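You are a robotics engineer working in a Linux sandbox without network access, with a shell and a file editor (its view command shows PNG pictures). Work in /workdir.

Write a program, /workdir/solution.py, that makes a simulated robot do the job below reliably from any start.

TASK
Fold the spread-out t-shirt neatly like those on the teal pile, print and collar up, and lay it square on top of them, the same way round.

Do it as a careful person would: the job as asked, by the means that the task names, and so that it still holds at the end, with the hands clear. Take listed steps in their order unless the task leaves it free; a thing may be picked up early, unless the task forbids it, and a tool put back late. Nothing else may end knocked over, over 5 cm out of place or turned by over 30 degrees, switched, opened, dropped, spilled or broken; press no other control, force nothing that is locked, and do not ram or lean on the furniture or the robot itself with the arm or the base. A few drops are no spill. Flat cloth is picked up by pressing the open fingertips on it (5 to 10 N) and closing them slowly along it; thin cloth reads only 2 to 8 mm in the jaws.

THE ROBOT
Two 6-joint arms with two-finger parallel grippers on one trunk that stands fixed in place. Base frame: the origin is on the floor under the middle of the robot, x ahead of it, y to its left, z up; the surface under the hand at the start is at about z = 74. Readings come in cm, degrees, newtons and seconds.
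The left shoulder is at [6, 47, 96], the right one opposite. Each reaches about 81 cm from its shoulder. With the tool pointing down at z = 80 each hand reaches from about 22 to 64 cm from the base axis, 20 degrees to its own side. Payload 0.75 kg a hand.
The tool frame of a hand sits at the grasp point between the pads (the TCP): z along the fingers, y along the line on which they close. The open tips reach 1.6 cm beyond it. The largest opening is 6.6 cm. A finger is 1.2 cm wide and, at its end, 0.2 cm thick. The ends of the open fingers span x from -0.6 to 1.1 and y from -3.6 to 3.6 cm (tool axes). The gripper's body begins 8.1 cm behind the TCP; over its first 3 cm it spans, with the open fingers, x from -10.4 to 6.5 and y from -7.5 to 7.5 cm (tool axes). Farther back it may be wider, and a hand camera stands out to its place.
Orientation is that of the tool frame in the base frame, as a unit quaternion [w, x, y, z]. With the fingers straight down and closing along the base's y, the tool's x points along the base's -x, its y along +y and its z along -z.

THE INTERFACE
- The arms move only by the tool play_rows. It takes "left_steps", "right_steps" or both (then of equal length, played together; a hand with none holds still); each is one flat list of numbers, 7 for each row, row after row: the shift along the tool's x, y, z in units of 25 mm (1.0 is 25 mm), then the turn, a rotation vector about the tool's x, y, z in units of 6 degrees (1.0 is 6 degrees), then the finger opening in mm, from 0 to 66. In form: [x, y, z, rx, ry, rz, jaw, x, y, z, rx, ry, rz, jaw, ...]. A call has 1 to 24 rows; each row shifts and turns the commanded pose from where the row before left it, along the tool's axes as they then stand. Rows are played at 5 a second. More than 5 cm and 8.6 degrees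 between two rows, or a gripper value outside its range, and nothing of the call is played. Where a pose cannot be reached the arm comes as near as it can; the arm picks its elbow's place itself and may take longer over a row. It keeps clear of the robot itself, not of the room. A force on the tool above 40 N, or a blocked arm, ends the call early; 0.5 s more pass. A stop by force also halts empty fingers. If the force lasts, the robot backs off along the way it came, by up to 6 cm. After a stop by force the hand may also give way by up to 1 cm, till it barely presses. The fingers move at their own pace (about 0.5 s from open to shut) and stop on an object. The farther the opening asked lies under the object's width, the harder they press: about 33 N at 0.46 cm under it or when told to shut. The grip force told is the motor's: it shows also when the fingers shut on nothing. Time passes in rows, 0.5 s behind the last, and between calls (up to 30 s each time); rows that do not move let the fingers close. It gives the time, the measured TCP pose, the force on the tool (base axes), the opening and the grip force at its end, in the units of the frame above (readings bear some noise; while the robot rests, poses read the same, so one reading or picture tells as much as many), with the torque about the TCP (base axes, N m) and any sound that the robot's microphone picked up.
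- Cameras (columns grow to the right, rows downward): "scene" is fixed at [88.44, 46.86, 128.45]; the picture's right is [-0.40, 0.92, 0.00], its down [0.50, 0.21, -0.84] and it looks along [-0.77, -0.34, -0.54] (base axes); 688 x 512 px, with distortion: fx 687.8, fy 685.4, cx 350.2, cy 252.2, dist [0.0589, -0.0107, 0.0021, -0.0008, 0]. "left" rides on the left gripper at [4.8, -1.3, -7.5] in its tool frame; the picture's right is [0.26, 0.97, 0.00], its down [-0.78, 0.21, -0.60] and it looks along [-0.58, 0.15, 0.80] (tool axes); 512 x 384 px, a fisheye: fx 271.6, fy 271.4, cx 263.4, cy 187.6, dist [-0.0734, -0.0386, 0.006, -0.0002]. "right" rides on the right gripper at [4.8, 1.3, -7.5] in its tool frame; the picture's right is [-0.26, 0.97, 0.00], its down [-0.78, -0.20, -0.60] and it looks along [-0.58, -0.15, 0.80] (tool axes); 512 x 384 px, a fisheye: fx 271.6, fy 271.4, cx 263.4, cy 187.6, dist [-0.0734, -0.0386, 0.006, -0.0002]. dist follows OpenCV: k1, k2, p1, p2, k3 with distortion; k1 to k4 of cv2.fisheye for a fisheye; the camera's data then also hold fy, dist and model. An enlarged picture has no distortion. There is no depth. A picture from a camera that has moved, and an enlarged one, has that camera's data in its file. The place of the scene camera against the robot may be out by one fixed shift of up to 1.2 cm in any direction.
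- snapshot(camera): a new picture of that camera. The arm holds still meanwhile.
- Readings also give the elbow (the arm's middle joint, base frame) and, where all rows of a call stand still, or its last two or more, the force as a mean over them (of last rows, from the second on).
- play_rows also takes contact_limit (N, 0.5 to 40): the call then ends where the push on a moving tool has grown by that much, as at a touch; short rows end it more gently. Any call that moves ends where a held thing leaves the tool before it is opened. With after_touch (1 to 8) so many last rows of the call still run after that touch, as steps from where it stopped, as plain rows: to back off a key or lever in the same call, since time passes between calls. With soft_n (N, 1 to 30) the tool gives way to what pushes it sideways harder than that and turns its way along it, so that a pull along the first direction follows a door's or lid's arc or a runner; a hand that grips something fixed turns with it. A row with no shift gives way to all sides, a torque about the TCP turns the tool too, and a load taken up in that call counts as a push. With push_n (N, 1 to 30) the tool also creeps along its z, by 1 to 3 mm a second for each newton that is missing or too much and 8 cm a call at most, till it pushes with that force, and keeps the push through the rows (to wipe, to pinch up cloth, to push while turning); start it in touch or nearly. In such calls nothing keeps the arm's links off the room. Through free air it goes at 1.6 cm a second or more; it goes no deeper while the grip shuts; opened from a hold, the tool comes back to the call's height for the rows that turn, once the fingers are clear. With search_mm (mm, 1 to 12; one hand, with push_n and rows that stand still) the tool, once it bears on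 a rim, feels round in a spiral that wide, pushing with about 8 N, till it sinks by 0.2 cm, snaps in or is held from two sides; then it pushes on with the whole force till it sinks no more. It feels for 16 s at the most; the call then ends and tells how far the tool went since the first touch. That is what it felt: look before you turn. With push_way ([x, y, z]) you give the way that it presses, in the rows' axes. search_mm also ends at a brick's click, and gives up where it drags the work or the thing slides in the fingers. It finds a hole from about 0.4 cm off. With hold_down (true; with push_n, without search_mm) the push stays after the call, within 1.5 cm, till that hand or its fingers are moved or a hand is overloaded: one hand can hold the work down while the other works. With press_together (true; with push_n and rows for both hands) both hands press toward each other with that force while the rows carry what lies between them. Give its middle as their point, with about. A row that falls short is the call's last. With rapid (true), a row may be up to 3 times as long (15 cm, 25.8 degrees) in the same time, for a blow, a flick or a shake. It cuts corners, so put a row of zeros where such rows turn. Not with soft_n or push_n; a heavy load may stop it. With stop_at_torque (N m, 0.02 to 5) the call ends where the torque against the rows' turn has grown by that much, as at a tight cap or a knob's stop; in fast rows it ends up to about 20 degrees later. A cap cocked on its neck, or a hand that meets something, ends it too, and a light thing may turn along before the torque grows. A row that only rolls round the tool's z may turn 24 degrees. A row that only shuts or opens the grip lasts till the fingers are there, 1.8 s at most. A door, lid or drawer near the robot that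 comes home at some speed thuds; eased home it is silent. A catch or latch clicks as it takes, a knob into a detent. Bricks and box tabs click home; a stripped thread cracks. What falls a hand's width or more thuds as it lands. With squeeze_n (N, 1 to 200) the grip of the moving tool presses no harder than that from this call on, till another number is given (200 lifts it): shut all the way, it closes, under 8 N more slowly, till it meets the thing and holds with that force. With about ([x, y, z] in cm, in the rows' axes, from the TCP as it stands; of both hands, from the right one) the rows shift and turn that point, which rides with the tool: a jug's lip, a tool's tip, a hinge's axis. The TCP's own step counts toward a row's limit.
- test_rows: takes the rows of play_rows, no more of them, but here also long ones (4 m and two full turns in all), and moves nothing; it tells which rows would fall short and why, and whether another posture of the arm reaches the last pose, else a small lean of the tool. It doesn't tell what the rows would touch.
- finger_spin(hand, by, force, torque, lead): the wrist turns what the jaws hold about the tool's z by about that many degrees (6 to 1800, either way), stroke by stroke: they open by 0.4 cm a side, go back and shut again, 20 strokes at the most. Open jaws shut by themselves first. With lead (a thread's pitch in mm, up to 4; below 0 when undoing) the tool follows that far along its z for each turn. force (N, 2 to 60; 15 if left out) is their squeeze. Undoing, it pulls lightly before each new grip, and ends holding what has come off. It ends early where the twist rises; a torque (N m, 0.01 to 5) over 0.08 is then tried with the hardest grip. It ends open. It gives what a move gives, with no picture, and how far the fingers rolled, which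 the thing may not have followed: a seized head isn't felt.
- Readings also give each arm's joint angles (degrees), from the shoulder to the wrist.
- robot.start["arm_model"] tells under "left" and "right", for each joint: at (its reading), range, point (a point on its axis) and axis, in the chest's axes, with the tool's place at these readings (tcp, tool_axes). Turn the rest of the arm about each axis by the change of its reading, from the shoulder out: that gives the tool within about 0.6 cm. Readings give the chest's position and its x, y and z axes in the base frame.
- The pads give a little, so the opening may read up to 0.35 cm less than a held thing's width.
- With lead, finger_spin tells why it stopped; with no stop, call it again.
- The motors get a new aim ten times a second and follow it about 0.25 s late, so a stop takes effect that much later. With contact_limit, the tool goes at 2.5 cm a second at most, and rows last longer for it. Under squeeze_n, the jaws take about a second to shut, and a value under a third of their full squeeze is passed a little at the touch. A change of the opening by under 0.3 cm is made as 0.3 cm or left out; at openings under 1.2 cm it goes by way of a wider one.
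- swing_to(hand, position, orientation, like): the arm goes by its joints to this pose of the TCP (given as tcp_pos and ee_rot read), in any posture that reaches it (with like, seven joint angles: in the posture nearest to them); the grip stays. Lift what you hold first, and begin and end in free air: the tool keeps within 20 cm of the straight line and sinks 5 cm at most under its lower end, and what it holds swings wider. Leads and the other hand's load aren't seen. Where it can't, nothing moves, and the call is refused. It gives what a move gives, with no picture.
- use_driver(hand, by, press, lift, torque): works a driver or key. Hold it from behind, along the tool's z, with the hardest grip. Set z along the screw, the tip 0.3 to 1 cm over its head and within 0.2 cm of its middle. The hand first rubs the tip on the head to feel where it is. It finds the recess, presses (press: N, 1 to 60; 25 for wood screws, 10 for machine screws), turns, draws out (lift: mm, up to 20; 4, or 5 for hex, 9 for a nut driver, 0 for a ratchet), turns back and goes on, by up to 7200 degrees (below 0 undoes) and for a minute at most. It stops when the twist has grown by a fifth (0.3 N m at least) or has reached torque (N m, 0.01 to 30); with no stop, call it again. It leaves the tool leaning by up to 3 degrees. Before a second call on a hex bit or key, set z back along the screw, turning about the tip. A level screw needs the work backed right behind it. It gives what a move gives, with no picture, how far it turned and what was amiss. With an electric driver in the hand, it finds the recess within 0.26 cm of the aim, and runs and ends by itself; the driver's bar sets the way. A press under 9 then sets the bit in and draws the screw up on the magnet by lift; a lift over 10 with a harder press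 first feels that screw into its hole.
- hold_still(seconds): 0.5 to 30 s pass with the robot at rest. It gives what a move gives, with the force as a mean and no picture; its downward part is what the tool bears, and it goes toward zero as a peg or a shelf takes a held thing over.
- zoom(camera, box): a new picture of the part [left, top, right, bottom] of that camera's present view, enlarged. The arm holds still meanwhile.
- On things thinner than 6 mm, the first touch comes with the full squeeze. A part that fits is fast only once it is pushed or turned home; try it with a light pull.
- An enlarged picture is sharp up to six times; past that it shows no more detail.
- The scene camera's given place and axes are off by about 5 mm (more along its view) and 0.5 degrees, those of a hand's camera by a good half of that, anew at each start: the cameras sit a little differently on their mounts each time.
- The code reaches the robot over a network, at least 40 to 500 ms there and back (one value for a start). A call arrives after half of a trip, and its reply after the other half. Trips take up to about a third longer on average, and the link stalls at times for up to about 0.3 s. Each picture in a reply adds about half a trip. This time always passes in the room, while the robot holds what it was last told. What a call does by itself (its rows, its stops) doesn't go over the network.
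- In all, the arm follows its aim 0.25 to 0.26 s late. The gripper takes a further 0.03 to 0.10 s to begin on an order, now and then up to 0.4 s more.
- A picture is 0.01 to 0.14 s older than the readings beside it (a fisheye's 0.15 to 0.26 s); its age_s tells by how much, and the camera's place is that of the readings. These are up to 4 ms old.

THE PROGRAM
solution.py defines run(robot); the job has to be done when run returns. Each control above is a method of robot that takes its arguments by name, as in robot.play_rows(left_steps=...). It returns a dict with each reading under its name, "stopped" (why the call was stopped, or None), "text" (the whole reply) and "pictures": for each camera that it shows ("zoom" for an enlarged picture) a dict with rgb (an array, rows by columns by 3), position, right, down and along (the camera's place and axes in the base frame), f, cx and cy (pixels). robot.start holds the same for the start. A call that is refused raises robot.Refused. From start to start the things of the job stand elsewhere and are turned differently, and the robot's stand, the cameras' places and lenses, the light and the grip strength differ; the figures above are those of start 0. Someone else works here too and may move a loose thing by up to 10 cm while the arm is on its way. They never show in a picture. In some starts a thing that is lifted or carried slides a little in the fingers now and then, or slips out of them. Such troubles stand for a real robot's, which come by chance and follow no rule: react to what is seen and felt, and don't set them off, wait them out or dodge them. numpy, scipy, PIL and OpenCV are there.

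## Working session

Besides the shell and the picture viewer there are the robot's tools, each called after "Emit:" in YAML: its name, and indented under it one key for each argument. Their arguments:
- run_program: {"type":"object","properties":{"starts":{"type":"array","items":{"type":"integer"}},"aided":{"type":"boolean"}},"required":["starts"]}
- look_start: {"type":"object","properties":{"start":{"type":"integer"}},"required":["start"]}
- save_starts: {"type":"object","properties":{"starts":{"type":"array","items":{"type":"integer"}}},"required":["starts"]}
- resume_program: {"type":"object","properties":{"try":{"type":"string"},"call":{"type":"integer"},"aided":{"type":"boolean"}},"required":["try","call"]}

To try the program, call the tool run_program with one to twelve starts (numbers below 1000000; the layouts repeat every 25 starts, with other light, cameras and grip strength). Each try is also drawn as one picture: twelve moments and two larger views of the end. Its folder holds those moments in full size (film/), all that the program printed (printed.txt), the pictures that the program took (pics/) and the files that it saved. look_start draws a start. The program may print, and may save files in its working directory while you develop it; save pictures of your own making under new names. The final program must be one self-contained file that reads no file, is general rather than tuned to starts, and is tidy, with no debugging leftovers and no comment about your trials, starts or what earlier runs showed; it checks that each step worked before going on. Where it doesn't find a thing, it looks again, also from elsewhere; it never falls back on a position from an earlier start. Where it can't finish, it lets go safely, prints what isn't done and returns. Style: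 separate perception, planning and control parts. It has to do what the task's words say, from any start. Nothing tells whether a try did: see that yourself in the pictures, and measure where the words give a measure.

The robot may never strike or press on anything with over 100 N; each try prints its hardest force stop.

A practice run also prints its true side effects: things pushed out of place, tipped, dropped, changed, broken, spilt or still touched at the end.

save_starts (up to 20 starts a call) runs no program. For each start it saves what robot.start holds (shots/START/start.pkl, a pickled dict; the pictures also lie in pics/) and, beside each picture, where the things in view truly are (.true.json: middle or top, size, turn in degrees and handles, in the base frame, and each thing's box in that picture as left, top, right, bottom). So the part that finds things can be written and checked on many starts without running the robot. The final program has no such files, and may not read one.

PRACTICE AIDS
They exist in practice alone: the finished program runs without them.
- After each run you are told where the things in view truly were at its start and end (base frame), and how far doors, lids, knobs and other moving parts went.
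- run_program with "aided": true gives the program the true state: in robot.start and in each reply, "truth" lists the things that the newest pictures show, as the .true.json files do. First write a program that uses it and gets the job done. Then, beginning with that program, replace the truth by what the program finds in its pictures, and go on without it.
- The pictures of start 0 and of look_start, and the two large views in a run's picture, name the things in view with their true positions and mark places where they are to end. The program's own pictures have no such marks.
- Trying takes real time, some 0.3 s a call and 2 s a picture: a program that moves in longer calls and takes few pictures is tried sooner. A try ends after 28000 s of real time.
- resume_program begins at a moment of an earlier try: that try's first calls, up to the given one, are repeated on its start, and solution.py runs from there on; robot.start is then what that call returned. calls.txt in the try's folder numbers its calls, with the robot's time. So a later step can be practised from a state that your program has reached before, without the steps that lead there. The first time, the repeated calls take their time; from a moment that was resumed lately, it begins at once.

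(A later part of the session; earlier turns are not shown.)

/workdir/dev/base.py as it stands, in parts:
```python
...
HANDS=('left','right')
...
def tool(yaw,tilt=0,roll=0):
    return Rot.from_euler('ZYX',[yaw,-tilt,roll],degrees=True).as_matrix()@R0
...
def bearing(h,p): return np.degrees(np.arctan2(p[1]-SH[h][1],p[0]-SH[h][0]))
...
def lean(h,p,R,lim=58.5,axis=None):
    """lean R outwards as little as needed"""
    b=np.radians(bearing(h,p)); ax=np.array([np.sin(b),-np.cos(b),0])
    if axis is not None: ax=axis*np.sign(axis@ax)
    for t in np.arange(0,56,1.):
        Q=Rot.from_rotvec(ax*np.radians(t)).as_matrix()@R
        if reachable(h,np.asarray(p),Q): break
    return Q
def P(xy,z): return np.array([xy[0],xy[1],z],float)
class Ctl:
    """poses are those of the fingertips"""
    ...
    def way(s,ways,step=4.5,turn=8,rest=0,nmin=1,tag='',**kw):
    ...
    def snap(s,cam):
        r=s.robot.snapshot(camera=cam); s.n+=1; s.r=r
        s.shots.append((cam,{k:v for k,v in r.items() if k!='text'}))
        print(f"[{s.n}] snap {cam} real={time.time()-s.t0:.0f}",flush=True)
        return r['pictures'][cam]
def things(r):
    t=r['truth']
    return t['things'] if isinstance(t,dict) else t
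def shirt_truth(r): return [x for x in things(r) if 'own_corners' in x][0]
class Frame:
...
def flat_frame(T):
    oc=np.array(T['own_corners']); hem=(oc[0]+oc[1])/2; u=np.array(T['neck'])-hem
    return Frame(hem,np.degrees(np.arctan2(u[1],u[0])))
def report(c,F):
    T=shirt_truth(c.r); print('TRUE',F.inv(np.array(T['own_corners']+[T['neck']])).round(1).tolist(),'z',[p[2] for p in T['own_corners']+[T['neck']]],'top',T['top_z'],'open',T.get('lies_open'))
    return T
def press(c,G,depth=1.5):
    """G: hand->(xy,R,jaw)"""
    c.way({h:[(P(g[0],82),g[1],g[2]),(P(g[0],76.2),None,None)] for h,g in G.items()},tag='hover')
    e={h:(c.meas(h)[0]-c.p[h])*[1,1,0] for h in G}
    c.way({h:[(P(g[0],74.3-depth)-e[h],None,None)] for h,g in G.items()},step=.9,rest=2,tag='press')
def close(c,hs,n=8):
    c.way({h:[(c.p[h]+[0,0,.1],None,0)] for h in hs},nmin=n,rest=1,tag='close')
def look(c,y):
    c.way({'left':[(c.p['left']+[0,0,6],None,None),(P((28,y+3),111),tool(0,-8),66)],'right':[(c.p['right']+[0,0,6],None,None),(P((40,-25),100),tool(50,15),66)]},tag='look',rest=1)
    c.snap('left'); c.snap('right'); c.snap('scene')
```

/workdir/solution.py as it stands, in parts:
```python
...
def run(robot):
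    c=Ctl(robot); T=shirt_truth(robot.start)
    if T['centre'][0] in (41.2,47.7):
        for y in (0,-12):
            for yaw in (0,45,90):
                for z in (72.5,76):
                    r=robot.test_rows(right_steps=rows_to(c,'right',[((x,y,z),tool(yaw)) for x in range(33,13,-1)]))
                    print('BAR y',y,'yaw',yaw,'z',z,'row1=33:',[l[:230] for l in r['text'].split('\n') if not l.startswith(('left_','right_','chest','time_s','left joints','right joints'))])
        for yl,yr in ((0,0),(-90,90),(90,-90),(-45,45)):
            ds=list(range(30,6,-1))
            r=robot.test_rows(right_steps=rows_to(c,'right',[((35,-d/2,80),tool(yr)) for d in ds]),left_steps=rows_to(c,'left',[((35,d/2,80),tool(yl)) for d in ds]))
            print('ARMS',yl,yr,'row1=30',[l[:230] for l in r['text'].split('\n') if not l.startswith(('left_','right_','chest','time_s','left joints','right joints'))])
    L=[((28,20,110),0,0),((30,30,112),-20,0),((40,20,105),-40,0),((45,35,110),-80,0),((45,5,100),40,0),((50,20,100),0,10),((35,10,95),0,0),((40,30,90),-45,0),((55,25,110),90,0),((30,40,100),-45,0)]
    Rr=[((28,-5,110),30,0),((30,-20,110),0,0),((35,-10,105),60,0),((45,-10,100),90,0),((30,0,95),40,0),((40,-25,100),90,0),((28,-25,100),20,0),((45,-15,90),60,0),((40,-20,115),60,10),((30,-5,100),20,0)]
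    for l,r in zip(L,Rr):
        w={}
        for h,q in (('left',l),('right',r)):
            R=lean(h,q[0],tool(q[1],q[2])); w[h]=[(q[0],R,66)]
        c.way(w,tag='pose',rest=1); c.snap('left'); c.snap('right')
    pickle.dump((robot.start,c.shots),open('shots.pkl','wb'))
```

View /workdir/pics/s.png

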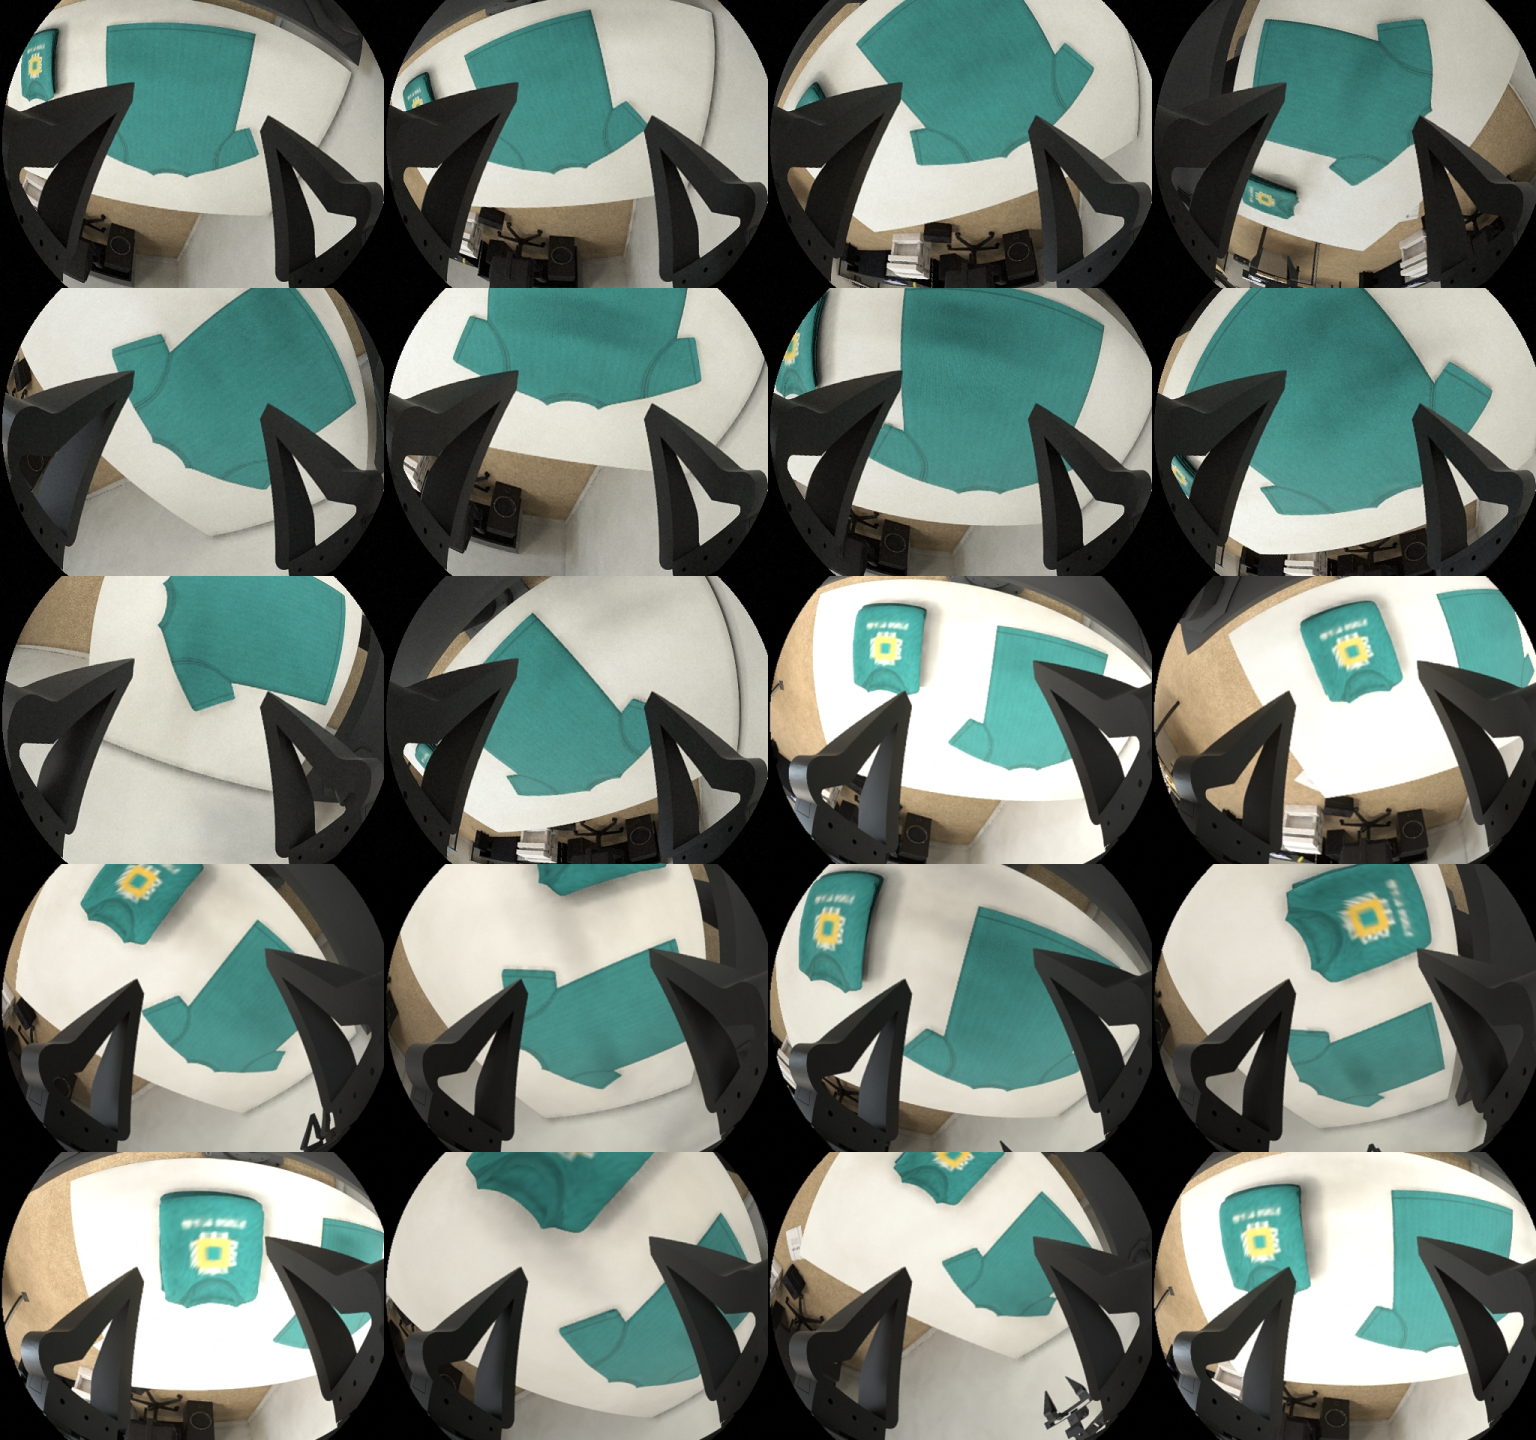

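View /workdir/pics/t.png

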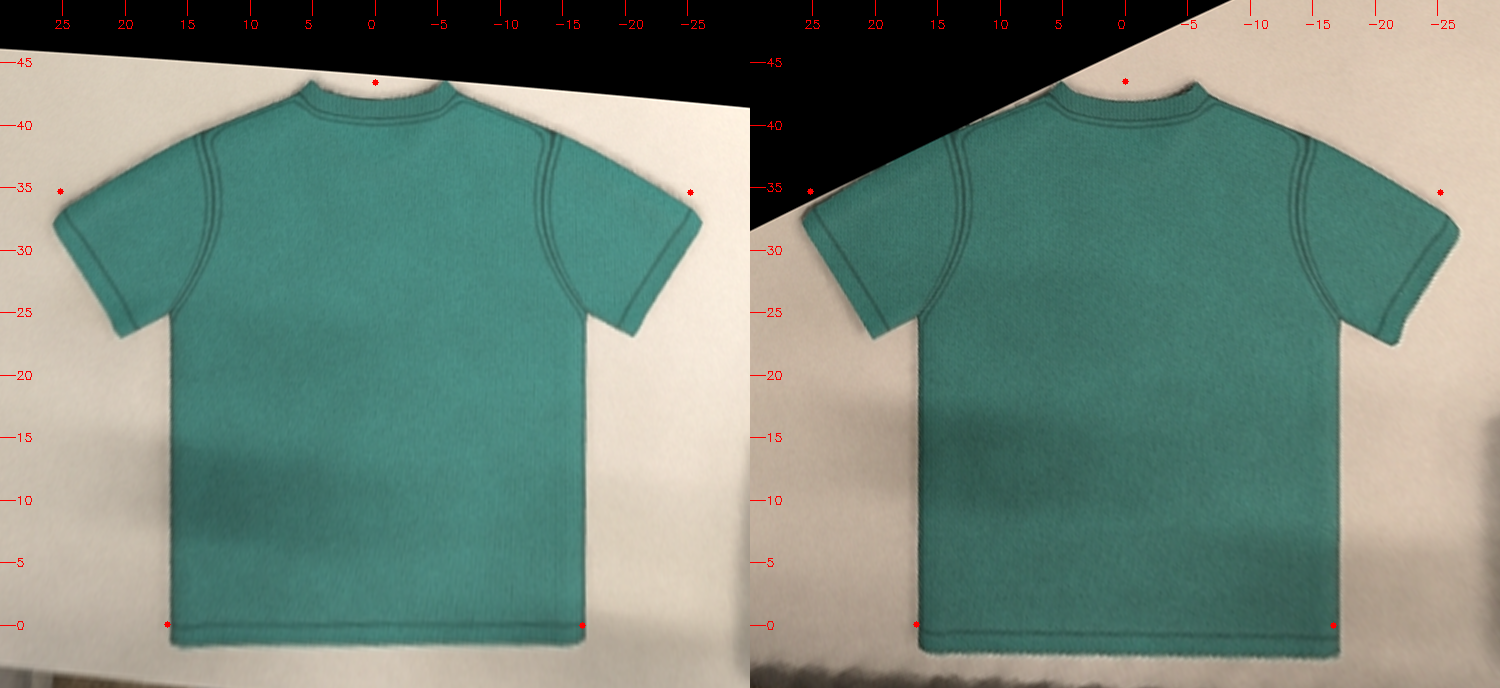

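```bash
cd /workdir/dev && python3 - <<'E'
s=open('base.py').read()
s=s.replace("TIP=1.6\n","""TIP=1.6
import builtins
_LOG=[]
def print(*a,**k):
    if not _LOG: _LOG.append(open('log.txt','w'))
    builtins.print(*a,file=_LOG[0],flush=True)
""",1)
i=s.index('def look(')
s=s[:i]+'''def look(c,y=14,x=27):
    c.way({'left':[(c.p['left']+[0,0,7],None,None),(P((x,y),109),tool(-12,0),66)],'right':[(c.p['right']+[0,0,7],None,None),(P((29,-18),105),tool(35,0),66)]},tag='look',rest=0)
    c.snap('left'); c.snap('right'); c.snap('scene')
LAY={47.7:0,44.8:1,49.1:2,41.2:3,49.2:4,44.2:5,49.4:6,42.5:7,45.2:8,43.5:10,43.7:11}
def layout(T): return 9 if T['centre'][:2]==[49.1,20.3] else LAY[T['centre'][0]]
def pile_truth(r): return max([x for x in things(r) if 'size' in x],key=lambda x:x['centre'][2])
def drag(c,F,G,pts,depth=1.0,piv=(23,0),bulge=(0,0),step=1.6):
    dy=G.yaw-F.yaw; n=int(max(np.linalg.norm(G(*q)-F(*q)) for q in pts.values())*(1+abs(dy)/800)/step)+2
    fr=[]
    for t in np.linspace(0,1,n):
        cen=F(*piv)*(1-t)+G(*piv)*t+np.array(bulge)*np.sin(np.pi*t); H=Frame((0,0),F.yaw+dy*t); fr.append(Frame(cen-H(*piv),H.yaw))
    seq={}
    for h,q in pts.items():
        b=bearing(h,fr[n//2](*q))
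        seq[h]=[(f(*q,74.3-depth),lean(h,f(*q,73),tool(b+f.yaw-fr[n//2].yaw)),0) for f in fr]
    press(c,{h:(s[0][0],s[0][1],0) for h,s in seq.items()},depth)
    c.way({h:s[1:] for h,s in seq.items()},tag='drag')
'''
open('base.py','w').write(s)
E
cat > e5.py <<'E'
# kind, opening, inset, height factor, roll at end
VAR={0:('V1',30,2.0,.8,0),1:('V1',30,2.0,.8,40),2:('V1',20,1.5,.8,0),3:('V2',40,1.0,.8,0),4:('V2',40,1.0,.8,40),5:('V3',30,1.5,.8,0),
     6:('V3',30,1.5,.8,45),7:('V1',30,2.0,.5,0),8:('V1',45,2.7,.8,20),9:('V3',20,1.2,1.0,45),10:('V1',30,2.0,1.05,20),11:('V2',30,0.8,.6,20)}
def side_fold(c,F,sg,var,vf=9.0):
    kind,op,ins,k,roll=var
    g={'right':(2.0 if kind!='V3' else 2.5,sg*(16.65-ins),0),'left':(30.0+.5*ins,sg*(23.7-.87*ins),0)}
    Rg={}
    for h,q in g.items():
        yaw=F.yaw+(0 if h=='right' else -180)
        if kind=='V3': yaw=F.yaw-90
        R=tool(yaw); Rg[h]=lean(h,F(q[0],q[1],73),R,axis=R[:,1])
    press(c,{h:(F(q[0],q[1]),Rg[h],op) for h,q in g.items()},1.4)
    c.snap('left'); c.snap('right')
    close(c,HANDS)
    seq={h:[] for h in g}
    for h,q in g.items():
        d=q[1]-sg*vf
        for a in np.linspace(0,np.pi,15)[1:]:
            z=75+abs(d)*k*np.sin(a)+.6*a/np.pi
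            p=F(q[0],sg*vf+d*np.cos(a),z)
            R=Rot.from_rotvec(P(F.u,0)*sg*np.radians(roll)*a/np.pi).as_matrix()@Rg[h]
            seq[h].append((p,lean(h,p,R,axis=P(F.v,0)),0))
    c.way({h:s[:7] for h,s in seq.items()},tag='fold1'); c.snap('scene')
    c.way({h:s[7:] for h,s in seq.items()},tag='fold2'); c.snap('scene')
    c.way({h:[(None,None,25)] for h in g},tag='open')
def run(robot):
    c=Ctl(robot); T=shirt_truth(robot.start); F=flat_frame(T); var=VAR[layout(T)]; print(var)
    py=pile_truth(robot.start)['centre'][1]
    G=Frame((47.5,max(py+14,-11)),88)
    drag(c,F,G,{'left':(33,0),'right':(7,-9)},bulge=(0,3))
    look(c); T=report(c,G); F=flat_frame(T); print(F.o,F.yaw)
    side_fold(c,F,1,var)
    look(c); report(c,F)
    pickle.dump((robot.start,c.shots),open('shots.pkl','wb'))
E
cat base.py e5.py > ../solution.py
```

```text
(no output)
```

Emit:
run_program:
  starts: [0,1,2,3,4,5,6,7,8,9,10,11]
  aided: true

```text
start 0: the program ran to its end; ended at 35 s after 21 calls; force stops 1, the hardest at 42 N; side effects: none; picture: runs/007_start0/film.png
truly, at the start (base frame, cm): spread teal t-shirt middle [47.7, 17.6, 74.2], its own corners (two of the hem, then the upper outer ends) [[27.3, -2.3, 74.2], [22.4, 30.6, 74.2], [55.3, 44.2, 74.3], [62.8, -5.7, 74.3]], the middle of its top edge [67.8, 20.6, 74.2], 100% lying open; folded teal t-shirt middle [38.1, -22.5, 77.1], turned -89.0 degrees; folded teal t-shirt middle [38.0, -23.3, 75.0], turned -91.0 degrees
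truly, at the end (base frame, cm): spread teal t-shirt middle [49.5, 15.6, 74.4], its own corners (two of the hem, then the upper outer ends) [[61.3, -9.6, 74.2], [29.5, -0.8, 74.6], [31.6, 35.1, 74.1], [73.1, 16.6, 74.2]], the middle of its top edge [52.6, 33.7, 74.2], 89% lying open; folded teal t-shirt middle [38.1, -22.5, 77.1], turned -89.0 degrees; folded teal t-shirt middle [38.0, -23.3, 75.0], turned -91.0 degrees

start 1: the program ran to its end; ended at 29 s after 21 calls; force stops 1, the hardest at 44 N; side effects: none; picture: runs/007_start1/film.png
truly, at the start (base frame, cm): spread teal t-shirt middle [44.8, 14.3, 74.2], its own corners (two of the hem, then the upper outer ends) [[22.1, -2.9, 74.2], [21.2, 30.4, 74.2], [55.6, 39.8, 74.3], [57.0, -10.6, 74.3]], the middle of its top edge [65.1, 14.8, 74.2], 100% lying open; folded teal t-shirt middle [33.1, -27.5, 77.1], turned -89.0 degrees; folded teal t-shirt middle [33.0, -28.3, 75.0], turned -91.0 degrees
truly, at the end (base frame, cm): spread teal t-shirt middle [49.3, 12.2, 74.6], its own corners (two of the hem, then the upper outer ends) [[59.1, -13.2, 74.2], [38.0, -5.5, 75.8], [31.2, 29.6, 74.1], [70.4, 9.9, 74.2]], the middle of its top edge [53.5, 30.5, 74.2], 81% lying open; folded teal t-shirt middle [33.1, -27.5, 77.1], turned -89.0 degrees; folded teal t-shirt middle [33.0, -28.3, 75.0], turned -91.0 degrees

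start 2: the program ran to its end; ended at 27 s after 21 calls; force stops 1, the hardest at 44 N; side effects: none; picture: runs/007_start2/film.png
truly, at the start (base frame, cm): spread teal t-shirt middle [49.1, 15.5, 74.2], its own corners (two of the hem, then the upper outer ends) [[29.5, -5.2, 74.2], [23.2, 27.5, 74.2], [55.7, 42.4, 74.3], [65.1, -7.1, 74.3]], the middle of its top edge [69.0, 19.3, 74.2], 100% lying open; folded teal t-shirt middle [33.1, -27.5, 77.1], turned -89.0 degrees; folded teal t-shirt middle [33.0, -28.3, 75.0], turned -91.0 degrees
truly, at the end (base frame, cm): spread teal t-shirt middle [49.5, 13.4, 74.5], its own corners (two of the hem, then the upper outer ends) [[60.4, -12.0, 74.2], [29.3, -2.2, 74.3], [32.9, 33.7, 74.2], [71.8, 12.2, 74.2]], the middle of its top edge [53.0, 31.0, 74.2], 86% lying open; folded teal t-shirt middle [33.1, -27.5, 77.1], turned -89.0 degrees; folded teal t-shirt middle [33.0, -28.3, 75.0], turned -91.0 degrees

start 3: the program ran to its end; ended at 41 s after 21 calls; force stops 1, the hardest at 42 N; side effects: none; picture: runs/007_start3/film.png
truly, at the start (base frame, cm): spread teal t-shirt middle [41.2, 14.2, 74.2], its own corners (two of the hem, then the upper outer ends) [[17.9, -2.3, 74.2], [18.2, 31.0, 74.2], [52.9, 39.3, 74.3], [52.5, -11.1, 74.3]], the middle of its top edge [61.5, 14.1, 74.2], 100% lying open; folded teal t-shirt middle [33.1, -27.5, 77.1], turned -89.0 degrees; folded teal t-shirt middle [33.0, -28.3, 75.0], turned -91.0 degrees
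truly, at the end (base frame, cm): spread teal t-shirt middle [51.7, 11.4, 74.7], its own corners (two of the hem, then the upper outer ends) [[60.0, -12.1, 74.2], [45.1, -7.7, 75.2], [59.7, 23.9, 75.5], [69.3, 8.0, 74.2]], the middle of its top edge [54.4, 30.1, 74.2], 63% lying open; folded teal t-shirt middle [33.1, -27.5, 77.1], turned -89.0 degrees; folded teal t-shirt middle [33.0, -28.3, 75.0], turned -91.0 degrees

start 4: the program ran to its end; ended at 31 s after 21 calls; force stops 0; side effects: none; picture: runs/007_start4/film.png
truly, at the start (base frame, cm): spread teal t-shirt middle [49.2, 20.3, 74.2], its own corners (two of the hem, then the upper outer ends) [[29.4, -0.2, 74.2], [23.5, 32.6, 74.2], [56.0, 47.2, 74.3], [65.0, -2.5, 74.3]], the middle of its top edge [69.2, 23.9, 74.2], 100% lying open; folded teal t-shirt middle [38.1, -22.5, 77.1], turned -89.0 degrees; folded teal t-shirt middle [38.0, -23.3, 75.0], turned -91.0 degrees
truly, at the end (base frame, cm): spread teal t-shirt middle [51.7, 14.6, 74.7], its own corners (two of the hem, then the upper outer ends) [[60.0, -9.0, 74.2], [45.5, -5.5, 75.5], [50.3, 28.0, 76.0], [72.8, 16.0, 74.2]], the middle of its top edge [53.2, 34.1, 74.2], 66% lying open; folded teal t-shirt middle [38.1, -22.5, 77.1], turned -89.0 degrees; folded teal t-shirt middle [38.0, -23.3, 75.0], turned -91.0 degrees

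start 5: the program ran to its end; ended at 33 s after 21 calls; force stops 1, the hardest at 40 N; side effects: none; picture: runs/007_start5/film.png
truly, at the start (base frame, cm): spread teal t-shirt middle [44.2, 15.2, 74.2], its own corners (two of the hem, then the upper outer ends) [[20.1, 0.0, 74.2], [22.1, 33.2, 74.2], [57.2, 39.6, 74.3], [54.1, -10.7, 74.3]], the middle of its top edge [64.5, 13.9, 74.2], 100% lying open; folded teal t-shirt middle [33.1, -27.5, 77.1], turned -89.0 degrees; folded teal t-shirt middle [33.0, -28.3, 75.0], turned -91.0 degrees
truly, at the end (base frame, cm): spread teal t-shirt middle [50.5, 12.7, 74.7], its own corners (two of the hem, then the upper outer ends) [[61.9, -11.6, 74.2], [45.4, -3.5, 77.1], [32.6, 30.0, 74.2], [70.8, 9.7, 74.1]], the middle of its top edge [54.0, 30.3, 74.2], 73% lying open; folded teal t-shirt middle [33.1, -27.5, 77.1], turned -89.0 degrees; folded teal t-shirt middle [33.0, -28.3, 75.0], turned -91.0 degrees

start 6: the program ran to its end; ended at 43 s after 21 calls; force stops 1, the hardest at 40 N; side effects: none; picture: runs/007_start6/film.png
truly, at the start (base frame, cm): spread teal t-shirt middle [49.4, 21.9, 74.2], its own corners (two of the hem, then the upper outer ends) [[24.5, 8.1, 74.2], [28.4, 41.2, 74.2], [63.8, 45.7, 74.3], [57.8, -4.5, 74.3]], the middle of its top edge [69.5, 19.6, 74.2], 100% lying open; folded teal t-shirt middle [38.1, -22.5, 77.1], turned -89.0 degrees; folded teal t-shirt middle [38.0, -23.3, 75.0], turned -91.0 degrees
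truly, at the end (base frame, cm): spread teal t-shirt middle [51.6, 14.3, 74.8], its own corners (two of the hem, then the upper outer ends) [[62.6, -8.9, 74.2], [42.2, -3.2, 76.9], [47.8, 22.4, 77.8], [72.0, 14.6, 74.2]], the middle of its top edge [53.4, 33.6, 74.2], 66% lying open; folded teal t-shirt middle [38.1, -22.5, 77.1], turned -89.0 degrees; folded teal t-shirt middle [38.0, -23.3, 75.0], turned -91.0 degrees

start 7: the program ran to its end; ended at 31 s after 21 calls; force stops 0; side effects: none; picture: runs/007_start7/film.png
truly, at the start (base frame, cm): spread teal t-shirt middle [42.5, 13.4, 74.2], its own corners (two of the hem, then the upper outer ends) [[19.0, -2.7, 74.2], [19.8, 30.6, 74.2], [54.6, 38.3, 74.3], [53.4, -12.1, 74.3]], the middle of its top edge [62.8, 12.9, 74.2], 100% lying open; folded teal t-shirt middle [33.1, -27.5, 77.1], turned -89.0 degrees; folded teal t-shirt middle [33.0, -28.3, 75.0], turned -91.0 degrees
truly, at the end (base frame, cm): spread teal t-shirt middle [52.6, 11.7, 74.7], its own corners (two of the hem, then the upper outer ends) [[61.3, -11.4, 74.2], [44.5, -7.2, 76.6], [57.3, 24.4, 76.3], [70.3, 8.2, 74.2]], the middle of its top edge [55.5, 30.3, 74.2], 62% lying open; folded teal t-shirt middle [33.1, -27.5, 77.1], turned -89.0 degrees; folded teal t-shirt middle [33.0, -28.3, 75.0], turned -91.0 degrees

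start 8: the program ran to its end; ended at 41 s after 21 calls; force stops 0; side effects: none; picture: runs/007_start8/film.png
truly, at the start (base frame, cm): spread teal t-shirt middle [45.2, 12.0, 74.2], its own corners (two of the hem, then the upper outer ends) [[21.8, -4.3, 74.2], [22.3, 29.0, 74.2], [57.0, 37.1, 74.3], [56.3, -13.4, 74.3]], the middle of its top edge [65.5, 11.7, 74.2], 100% lying open; folded teal t-shirt middle [33.1, -27.5, 77.1], turned -89.0 degrees; folded teal t-shirt middle [33.0, -28.3, 75.0], turned -91.0 degrees
truly, at the end (base frame, cm): spread teal t-shirt middle [51.9, 11.0, 74.7], its own corners (two of the hem, then the upper outer ends) [[59.8, -11.8, 74.2], [39.7, -5.5, 75.9], [53.7, 25.5, 75.2], [69.2, 7.4, 74.2]], the middle of its top edge [54.8, 29.7, 74.2], 58% lying open; folded teal t-shirt middle [33.1, -27.5, 77.1], turned -89.0 degrees; folded teal t-shirt middle [33.0, -28.3, 75.0], turned -91.0 degrees

start 9: the program ran to its end; ended at 41 s after 23 calls; force stops 0; side effects: none; picture: runs/007_start9/film.png
truly, at the start (base frame, cm): spread teal t-shirt middle [49.1, 20.3, 74.2], its own corners (two of the hem, then the upper outer ends) [[28.2, 0.9, 74.2], [24.1, 33.9, 74.2], [57.4, 46.7, 74.3], [63.6, -3.3, 74.3]], the middle of its top edge [69.2, 22.8, 74.2], 100% lying open; folded teal t-shirt middle [38.1, -22.5, 77.1], turned -89.0 degrees; folded teal t-shirt middle [38.0, -23.3, 75.0], turned -91.0 degrees
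truly, at the end (base frame, cm): spread teal t-shirt middle [48.7, 15.3, 74.4], its own corners (two of the hem, then the upper outer ends) [[61.8, -9.2, 74.2], [29.4, -2.3, 74.2], [28.0, 32.8, 74.1], [72.3, 15.3, 74.2]], the middle of its top edge [53.2, 33.9, 74.2], 93% lying open; folded teal t-shirt middle [38.1, -22.5, 77.1], turned -89.0 degrees; folded teal t-shirt middle [38.0, -23.3, 75.0], turned -91.0 degrees

start 10: the program ran to its end; ended at 43 s after 21 calls; force stops 0; side effects: none; picture: runs/007_start10/film.png
truly, at the start (base frame, cm): spread teal t-shirt middle [43.5, 16.8, 74.2], its own corners (two of the hem, then the upper outer ends) [[18.9, 2.4, 74.2], [22.0, 35.6, 74.2], [57.3, 40.9, 74.3], [52.6, -9.4, 74.3]], the middle of its top edge [63.7, 14.9, 74.2], 100% lying open; folded teal t-shirt middle [33.1, -27.5, 77.1], turned -89.0 degrees; folded teal t-shirt middle [33.0, -28.3, 75.0], turned -91.0 degrees
truly, at the end (base frame, cm): spread teal t-shirt middle [52.3, 11.3, 74.9], its own corners (two of the hem, then the upper outer ends) [[60.7, -11.7, 74.2], [41.5, -6.0, 75.8], [56.5, 24.7, 75.8], [69.1, 7.7, 74.2]], the middle of its top edge [54.7, 30.2, 74.2], 58% lying open; folded teal t-shirt middle [33.1, -27.5, 77.1], turned -89.0 degrees; folded teal t-shirt middle [33.0, -28.3, 75.0], turned -91.0 degrees

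start 11: the program ran to its end; ended at 34 s after 21 calls; force stops 1, the hardest at 42 N; side effects: none; picture: runs/007_start11/film.png
truly, at the start (base frame, cm): spread teal t-shirt middle [43.7, 13.2, 74.2], its own corners (two of the hem, then the upper outer ends) [[21.4, -4.6, 74.2], [19.7, 28.7, 74.2], [53.9, 39.0, 74.3], [56.4, -11.4, 74.3]], the middle of its top edge [64.0, 14.3, 74.2], 100% lying open; folded teal t-shirt middle [33.1, -27.5, 77.1], turned -89.0 degrees; folded teal t-shirt middle [33.0, -28.3, 75.0], turned -91.0 degrees
truly, at the end (base frame, cm): spread teal t-shirt middle [49.2, 12.0, 74.6], its own corners (two of the hem, then the upper outer ends) [[61.5, -12.0, 74.2], [44.0, -5.5, 76.6], [28.9, 27.5, 74.1], [70.1, 9.5, 74.1]], the middle of its top edge [53.8, 30.4, 74.2], 79% lying open; folded teal t-shirt middle [33.1, -27.5, 77.1], turned -89.0 degrees; folded teal t-shirt middle [33.0, -28.3, 75.0], turned -91.0 degrees
```

```bash
cd /workdir/runs; for s in 0 1 2 3 4 5 6 7 8 9 10 11; do echo == $s; grep -E '^\(|TRUE|>>' 007_start$s/log.txt | cut -c1-200; done; cat 007_start0/log.txt | cut -c1-170
```

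```text
== 0
('V1', 30, 2.0, 0.8, 0)
TRUE [[-0.1, -14.8], [6.9, 17.7], [43.0, 17.1], [26.0, -24.7], [42.4, -3.6]] z [74.2, 74.2, 74.2, 74.2, 74.2] top 77.4 open 0.87
    >> stops so far: 1, the hardest at 42 N
    >> stopped in row 6 (left hand): the force on the tool passed its limit at 42 N (the readings are from after the stop); the commanded pose is now the measured one
    >> stops so far: 1, the hardest at 42 N
    >> stops so far: 1, the hardest at 42 N
    >> stops so far: 1, the hardest at 42 N
    >> stops so far: 1, the hardest at 42 N
    >> stops so far: 1, the hardest at 42 N
TRUE [[-2.0, -15.6], [1.5, 17.2], [37.2, 20.9], [25.7, -23.0], [39.3, 0.0]] z [74.2, 74.6, 74.1, 74.2, 74.2] top 77.1 open 0.89
== 1
('V1', 30, 2.0, 0.8, 40)
TRUE [[-1.2, -13.2], [7.6, 19.0], [43.5, 16.1], [21.7, -22.2], [41.7, -4.5]] z [74.2, 74.2, 74.2, 74.2, 74.2] top 77.4 open 0.86
    >> stops so far: 1, the hardest at 44 N
    >> stopped in row 3 (left hand): the force on the tool passed its limit at 44 N (the readings are from after the stop); the commanded pose is now the measured one
    >> stops so far: 1, the hardest at 44 N
    >> left hand out of reach, approached as far as the arm can: row 7 (row 7: joint 2 at its end (1 is at the shoulder); short by 0.5 cm and 4.0 degrees)
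    >> stops so far: 1, the hardest at 44 N
    >> stops so far: 1, the hardest at 44 N
    >> left hand out of reach, approached as far as the arm can: row 2 (row 2: joint 2 at its end (1 is at the shoulder); short by 2.3 cm and 0.0 degrees)
    >> stops so far: 1, the hardest at 44 N
TRUE [[-2.1, -15.3], [0.6, 7.0], [33.3, 21.5], [22.9, -21.1], [39.2, 0.0]] z [74.2, 75.8, 74.1, 74.2, 74.2] top 77.1 open 0.81
== 2
('V1', 20, 1.5, 0.8, 0)
TRUE [[-0.1, -13.9], [8.2, 18.3], [44.2, 16.1], [24.0, -23.5], [42.2, -4.0]] z [74.2, 74.2, 74.2, 74.2, 74.2] top 76.9 open 0.85
    >> stops so far: 1, the hardest at 44 N
    >> stopped in row 1 (left hand): the force on the tool passed its limit at 44 N (the readings are from after the stop); the commanded pose is now the measured one
    >> stops so far: 1, the hardest at 44 N
    >> stops so far: 1, the hardest at 44 N
    >> stops so far: 1, the hardest at 44 N
    >> stops so far: 1, the hardest at 44 N
TRUE [[-2.1, -15.7], [1.5, 16.8], [37.4, 20.2], [23.9, -22.1], [38.6, 0.0]] z [74.2, 74.3, 74.2, 74.2, 74.2] top 76.9 open 0.86
== 3
('V2', 40, 1.0, 0.8, 0)
TRUE [[-0.3, -14.5], [6.7, 18.0], [41.7, 18.7], [19.7, -21.1], [41.1, -5.2]] z [74.2, 74.2, 74.2, 74.2, 74.2] top 76.6 open 0.85
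    >> stops so far: 1, the hardest at 42 N
    >> stopped in row 6 (left hand): the force on the tool passed its limit at 42 N (the readings are from after the stop); the commanded pose is now the measured one
    >> stops so far: 1, the hardest at 42 N
    >> stops so far: 1, the hardest at 42 N
    >> stops so far: 1, the hardest at 42 N
    >> stops so far: 1, the hardest at 42 N
    >> stops so far: 1, the hardest at 42 N
TRUE [[-1.2, -14.8], [-0.1, 0.7], [33.9, -6.8], [20.4, -19.5], [38.8, -0.3]] z [74.2, 75.2, 75.5, 74.2, 74.2] top 77.0 open 0.63
== 4
('V2', 40, 1.0, 0.8, 40)
TRUE [[0.1, -14.9], [5.7, 17.9], [41.4, 20.0], [25.3, -24.4], [42.7, -4.3]] z [74.2, 74.2, 74.2, 74.2, 74.2] top 76.8 open 0.93
    >> left hand out of reach, approached as far as the arm can: row 7 (row 7: joint 2 at its end (1 is at the shoulder); short by 0.5 cm and 4.0 degrees)
    >> left hand out of reach, approached as far as the arm can: row 2 (row 2: joint 2, 5 at its end (1 is at the shoulder); short by 2.3 cm and 0.0 degrees)
TRUE [[-0.9, -14.3], [-0.1, 0.6], [33.8, 1.9], [26.0, -22.4], [40.3, 0.1]] z [74.2, 75.5, 76.0, 74.2, 74.2] top 78.7 open 0.66
== 5
('V3', 30, 1.5, 0.8, 0)
TRUE [[-0.1, -14.5], [9.0, 17.5], [44.8, 14.6], [21.5, -22.6], [41.5, -5.1]] z [74.2, 74.2, 74.2, 74.1, 74.2] top 77.2 open 0.82
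    >> stops so far: 1, the hardest at 40 N
    >> stopped in row 5 (left hand): the force on the tool passed its limit at 40 N (the readings are from after the stop); the commanded pose is now the measured one
    >> stops so far: 1, the hardest at 40 N
    >> stops so far: 1, the hardest at 40 N
    >> stops so far: 1, the hardest at 40 N
    >> stops so far: 1, the hardest at 40 N
    >> stops so far: 1, the hardest at 40 N
TRUE [[-1.7, -16.5], [2.8, 1.4], [32.9, 20.9], [21.0, -20.7], [37.6, 0.0]] z [74.2, 77.1, 74.2, 74.1, 74.2] top 77.2 open 0.73
== 6
('V3', 30, 1.5, 0.8, 45)
TRUE [[0.2, -15.3], [5.4, 17.5], [41.4, 19.4], [23.9, -23.7], [42.3, -4.4]] z [74.2, 74.2, 74.2, 74.2, 74.2] top 76.9 open 0.9
    >> stops so far: 1, the hardest at 40 N
    >> stopped in row 6 (left hand): the force on the tool passed its limit at 40 N (the readings are from after the stop); the commanded pose is now the measured one
    >> stops so far: 1, the hardest at 40 N
    >> stops so far: 1, the hardest at 40 N
    >> left hand out of reach, approached as far as the arm can: row 10 (row 10: joint 2 at its end (1 is at the shoulder); short by 1.6 cm and 2.0 degrees)
    >> stops so far: 1, the hardest at 40 N
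    >> stops so far: 1, the hardest at 40 N
    >> stops so far: 1, the hardest at 40 N
TRUE [[-0.4, -16.4], [1.7, 4.7], [27.9, 3.6], [24.4, -21.6], [39.9, -0.0]] z [74.2, 76.9, 77.8, 74.2, 74.2] top 79.4 open 0.66
== 7
('V1', 30, 2.0, 0.5, 0)
TRUE [[0.3, -15.2], [6.7, 17.4], [42.2, 18.3], [20.1, -22.0], [41.5, -6.4]] z [74.2, 74.2, 74.2, 74.2, 74.2] top 76.6 open 0.87
TRUE [[-0.5, -15.3], [-0.2, 2.0], [33.5, -3.3], [20.6, -19.6], [38.8, -0.2]] z [74.2, 76.6, 76.3, 74.2, 74.2] top 77.3 open 0.62
== 8
('V1', 45, 2.7, 0.8, 20)
TRUE [[0.4, -15.3], [5.9, 17.6], [41.8, 19.1], [18.4, -21.0], [40.9, -6.5]] z [74.2, 74.2, 74.2, 74.2, 74.2] top 76.9 open 0.86
    >> left hand out of reach, approached as far as the arm can: row 10 (row 10: joint 2 at its end (1 is at the shoulder); short by 0.6 cm and 8.0 degrees)
TRUE [[-0.8, -13.9], [0.7, 7.1], [34.1, 0.7], [20.1, -18.6], [38.4, 0.6]] z [74.2, 75.9, 75.2, 74.2, 74.2] top 77.6 open 0.58
== 9
('V3', 20, 1.2, 1.0, 45)
TRUE [[-0.1, -14.7], [5.4, 18.1], [40.9, 20.4], [24.7, -24.0], [42.6, -4.2]] z [74.2, 74.2, 74.2, 74.2, 74.2] top 76.7 open 0.92
    >> stopped in row 3 (left hand): the held thing left the tool; the commanded pose is now the measured one
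    >> stopped in row 3 (left hand): the held thing left the tool; the commanded pose is now the measured one
    >> left hand out of reach, approached as far as the arm can: row 8 (row 8: joint 2 at its end (1 is at the shoulder); short by 0.7 cm and 3.0 degrees)
    >> left hand out of reach, approached as far as the arm can: row 1 (row 1: the arm is stretched; short by 1.5 cm and 3.0 degrees)
TRUE [[-0.5, -16.3], [0.5, 16.9], [34.7, 24.6], [25.5, -22.1], [40.4, -0.0]] z [74.2, 74.2, 74.1, 74.2, 74.2] top 76.6 open 0.93
== 10
('V1', 30, 2.0, 1.05, 20)
TRUE [[0.0, -14.9], [6.3, 17.6], [42.4, 17.8], [19.4, -20.9], [41.4, -6.0]] z [74.2, 74.2, 74.2, 74.2, 74.2] top 77.0 open 0.85
    >> left hand out of reach, approached as far as the arm can: row 10 (row 10: joint 2 at its end (1 is at the shoulder); short by 0.4 cm and 4.0 degrees)
TRUE [[-0.6, -15.0], [0.7, 5.0], [34.0, -2.8], [20.2, -18.8], [38.9, 0.2]] z [74.2, 75.8, 75.8, 74.2, 74.2] top 78.3 open 0.58
== 11
('V2', 30, 0.8, 0.6, 20)
TRUE [[-0.3, -14.9], [7.0, 17.5], [42.9, 17.2], [21.3, -21.8], [41.6, -4.7]] z [74.2, 74.2, 74.3, 74.2, 74.2] top 76.9 open 0.85
    >> stops so far: 1, the hardest at 42 N
    >> stopped in row 6 (left hand): the force on the tool passed its limit at 42 N (the readings are from after the stop); the commanded pose is now the measured one
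    >> stops so far: 1, the hardest at 42 N
    >> stops so far: 1, the hardest at 42 N
    >> left hand out of reach, approached as far as the arm can: row 11 (row 11: joint 2 at its end (1 is at the shoulder); short by 0.6 cm and 8.0 degrees)
    >> stops so far: 1, the hardest at 42 N
    >> stops so far: 1, the hardest at 42 N
    >> stops so far: 1, the hardest at 42 N
TRUE [[-1.5, -15.7], [1.6, 2.7], [31.2, 23.7], [21.2, -20.1], [38.7, -0.2]] z [74.2, 76.6, 74.1, 74.1, 74.2] top 76.8 open 0.79
('V1', 30, 2.0, 0.8, 0)
[1 t=2.6 real=3] hover 
    l p=[57.9 19.1 76.7] dp=[0.4 0.  0.5] dR=[ 0.2 -0.5  0.1] F=[1.2, -1.1, 1.1] op=0.0 g=25.0 q=[28, 62, 0, 38, 0, 77, -34]
    r p=[33.1  6.7 77. ] dp=[0.  0.4 0.8] dR=[ 0.3 -0.2 -0.2] F=[-0.2, 0.3, 1.6] op=0.0 g=24.8 q=[63, 63, 0, 37, 0, 75, 51]
[2 t=4.5 real=16] press 
    l p=[57.8 19.1 74.2] dp=[0.8 0.1 0.9] dR=[-0.  -0.9  0.1] F=[1.39, -0.6, 7.38] op=0.0 g=25.0 q=[28, 64, 0, 41, 0, 73, -34]
    r p=[33.1  6.5 74.3] dp=[0.1 0.6 1. ] dR=[ 0.5 -0.3 -0.2] F=[0.2, 0.93, 2.77] op=0.0 g=24.7 q=[63, 64, 0, 40, 0, 71, 51]
[3 t=8.8 real=57] drag 
    l p=[50.2 25.3 74.2] dp=[1.6 0.8 0.9] dR=[-0.1 -1.5  1. ] F=[6.3, 0.7, 10.8] op=0.0 g=25.1 q=[26, 43, 0, 84, 0, 51, 44]
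    r p=[56.2 -0.3 74.5] dp=[-0.6  1.5  1.2] dR=[ 1.4 -0.4  0.7] F=[1.8, 3.2, 6.4] op=0.0 g=25.0 q=[42, 65, 0, 42, 0, 43, -49]
[4 t=12.0 real=75] look 
    l p=[ 27.1  13.7 107.7] dp=[ 0.1 -0.3 -1.3] dR=[ 1.8  0.3 -0.2] F=[0.3, 0.1, -2.1] op=6.58 g=0.0 q=[58, 8, 0, 72, 0, 100, 45]
    r p=[ 29.4 -17.8 104.8] dp=[ 0.4  0.2 -0.2] dR=[0.2 0.1 0.3] F=[1.9, 2.4, 1.5] op=6.61 g=0.3 q=[51, 2, 0, 86, 0, 91, 15]
[5] snap left real=76
[6] snap right real=78
[7] snap scene real=79
TRUE [[-0.1, -14.8], [6.9, 17.7], [43.0, 17.1], [26.0, -24.7], [42.4, -3.6]] z [74.2, 74.2, 74.2, 74.2, 74.2] top 77.4 open 0.87
[46.2  -5.05] 80.62161880696893
[8 t=16.1 real=83] hover 
    r p=[32.4 -0.4 76.9] dp=[0.3 0.3 0.7] dR=[ 0.6 -0.4 -0.3] F=[1.5, 0.4, 2.6] op=3.04 g=0.0 q=[60, 48, 0, 67, 0, 63, -19]
    l p=[30.  29.  76.7] dp=[ 0.4 -0.1  0.5] dR=[ 0.1 -0.7 -0. ] F=[0.8, -1.2, 1.0] op=3.04 g=0.1 q=[37, 15, 0, 132, -1, 32, -61]
[9 t=18.1 real=95] press stopped in row 6 (left hand): the force on the tool passed its limit at 42 N (the readings are from after the stop); the commanded pose is now th
    r p=[32.3 -0.4 74.3] dp=[0.5 0.7 1.4] dR=[ 1.4 -0.8 -0.1] F=[1.16, 0.27, 10.2] op=3.04 g=0.1 q=[60, 50, 0, 69, 0, 59, -20]
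    l p=[30.  29.1 74.1] dp=[ 0.9 -0.1  1.2] dR=[-0.  -1.1  0.3] F=[-5.85, 5.67, 34.59] op=3.01 g=0.1 q=[37, 19, 0, 132, -1, 26, -60]
    >> stops so far: 1, the hardest at 42 N
    >> stopped in row 6 (left hand): the force on the tool passed its limit at 42 N (the readings are from after the stop); the commanded pose is now the measured one
[10] snap left real=99
[11] snap right real=103
[12 t=24.4 real=151] close 
    l p=[30.1 29.1 74.2] dp=[ 0.1 -0.1 -0. ] dR=[-0.3 -0.1 -0. ] F=[-0.4, 0.8, 0.8] op=0.0 g=26.6 q=[37, 19, 0, 132, -1, 26, -61]
    r p=[32.5 -0.4 74.3] dp=[ 0.3 -0.1 -0.1] dR=[-0.  -0.2 -0.2] F=[1.9, 3.5, 1.5] op=0.0 g=25.7 q=[60, 50, 0, 69, 0, 58, -19]
    >> stops so far: 1, the hardest at 42 N
[13 t=26.4 real=162] fold1 
    r p=[37.8 -1.8 80.1] dp=[ 0.1 -0.1  0.3] dR=[ 0.2 -0.  -0.4] F=[-4.9, -5.9, -0.2] op=0.0 g=25.8 q=[54, 49, 0, 58, 0, 72, -25]
    l p=[41.8 27.2 85.4] dp=[-0.5  0.2 -0.2] dR=[0.  0.2 0.1] F=[-3.8, 2.2, -0.2] op=0.0 g=26.2 q=[28, 18, 0, 102, 0, 59, -70]
    >> stops so far: 1, the hardest at 42 N
[14] snap scene real=163
[15 t=29.0 real=166] fold2 
    r p=[43.  -2.7 75.9] dp=[-0.2 -0.2  0.3] dR=[-0.1  0.2 -0.3] F=[-4.7, -5.1, -0.3] op=0.0 g=25.8 q=[50, 60, 0, 45, 0, 74, -30]
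    l p=[54.8 24.8 75.3] dp=[-0.4 -0.1 -0.3] dR=[ 0.2  0.8 -0. ] F=[-4.2, 2.7, 2.3] op=0.0 g=25.8 q=[24, 51, 0, 65, 0, 64, -75]
    >> stops so far: 1, the hardest at 42 N
[16] snap scene real=167
[17 t=30.4 real=171] open 
    r p=[43.1 -2.7 75.9] dp=[-0.1 -0.2  0.3] dR=[ 0.   0.2 -0.3] F=[-2.29, -2.59, 0.97] op=2.48 g=0.2 q=[50, 60, 0, 45, 0, 74, -30]
    l p=[54.9 24.7 75.2] dp=[-0.3 -0.2 -0.4] dR=[ 0.1  0.4 -0. ] F=[-2.52, 0.93, 1.05] op=2.48 g=0.1 q=[24, 51, 0, 65, 0, 63, -75]
    >> stops so far: 1, the hardest at 42 N
[18 t=33.9 real=174] look 
    l p=[ 27.   13.9 107.9] dp=[-0.  -0.1 -1.1] dR=[ 1.3  0.7 -0.2] F=[0.7, -2.3, -0.7] op=6.58 g=0.1 q=[57, 8, 0, 73, 0, 100, 45]
    r p=[ 29.4 -17.9 104.8] dp=[ 0.4  0.1 -0.2] dR=[ 0.   0.3 -0.1] F=[2.1, 3.9, 0.8] op=6.61 g=0.0 q=[51, 2, 0, 85, 0, 91, 16]
    >> stops so far: 1, the hardest at 42 N
[19] snap left real=176
[20] snap right real=177
[21] snap scene real=179
TRUE [[-2.0, -15.6], [1.5, 17.2], [37.2, 20.9], [25.7, -23.0], [39.3, 0.0]] z [74.2, 74.6, 74.1, 74.2, 74.2] top 77.1 open 0.89
```

```bash
cd /workdir/dev && cat > grid.py <<'E'
import sys,pickle,cv2,numpy as np,glob
# usage: grid.py run starts(comma) shotidx(comma) width cols
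run=sys.argv[1]; starts=sys.argv[2].split(','); idx=[int(v) for v in sys.argv[3].split(',')]; w=int(sys.argv[4]); cols=int(sys.argv[5])
ims=[]
for s in starts:
    st,sh=pickle.load(open(glob.glob(f'/workdir/runs/{run}*_start{s}/shots.pkl')[0],'rb'))[:2]
    for i in idx:
        try: c,r=sh[i]; im=list(r['pictures'].values())[0]['rgb'][:,:,::-1]
        except IndexError: im=np.zeros((3,4,3),np.uint8)
        im=cv2.resize(im,(w,w*3//4),interpolation=cv2.INTER_AREA)
        cv2.putText(im,f's{s}:{i}',(4,16),0,.55,(0,255,255),2); ims.append(im)
while len(ims)%cols: ims.append(ims[0]*0)
cv2.imwrite('/workdir/pics/s.png',np.vstack([np.hstack(ims[i:i+cols]) for i in range(0,len(ims),cols)]))
E
python3 grid.py 007 3,4,6,7,8,10 0,7,8,9 384 4
```

```text
(no output)
```

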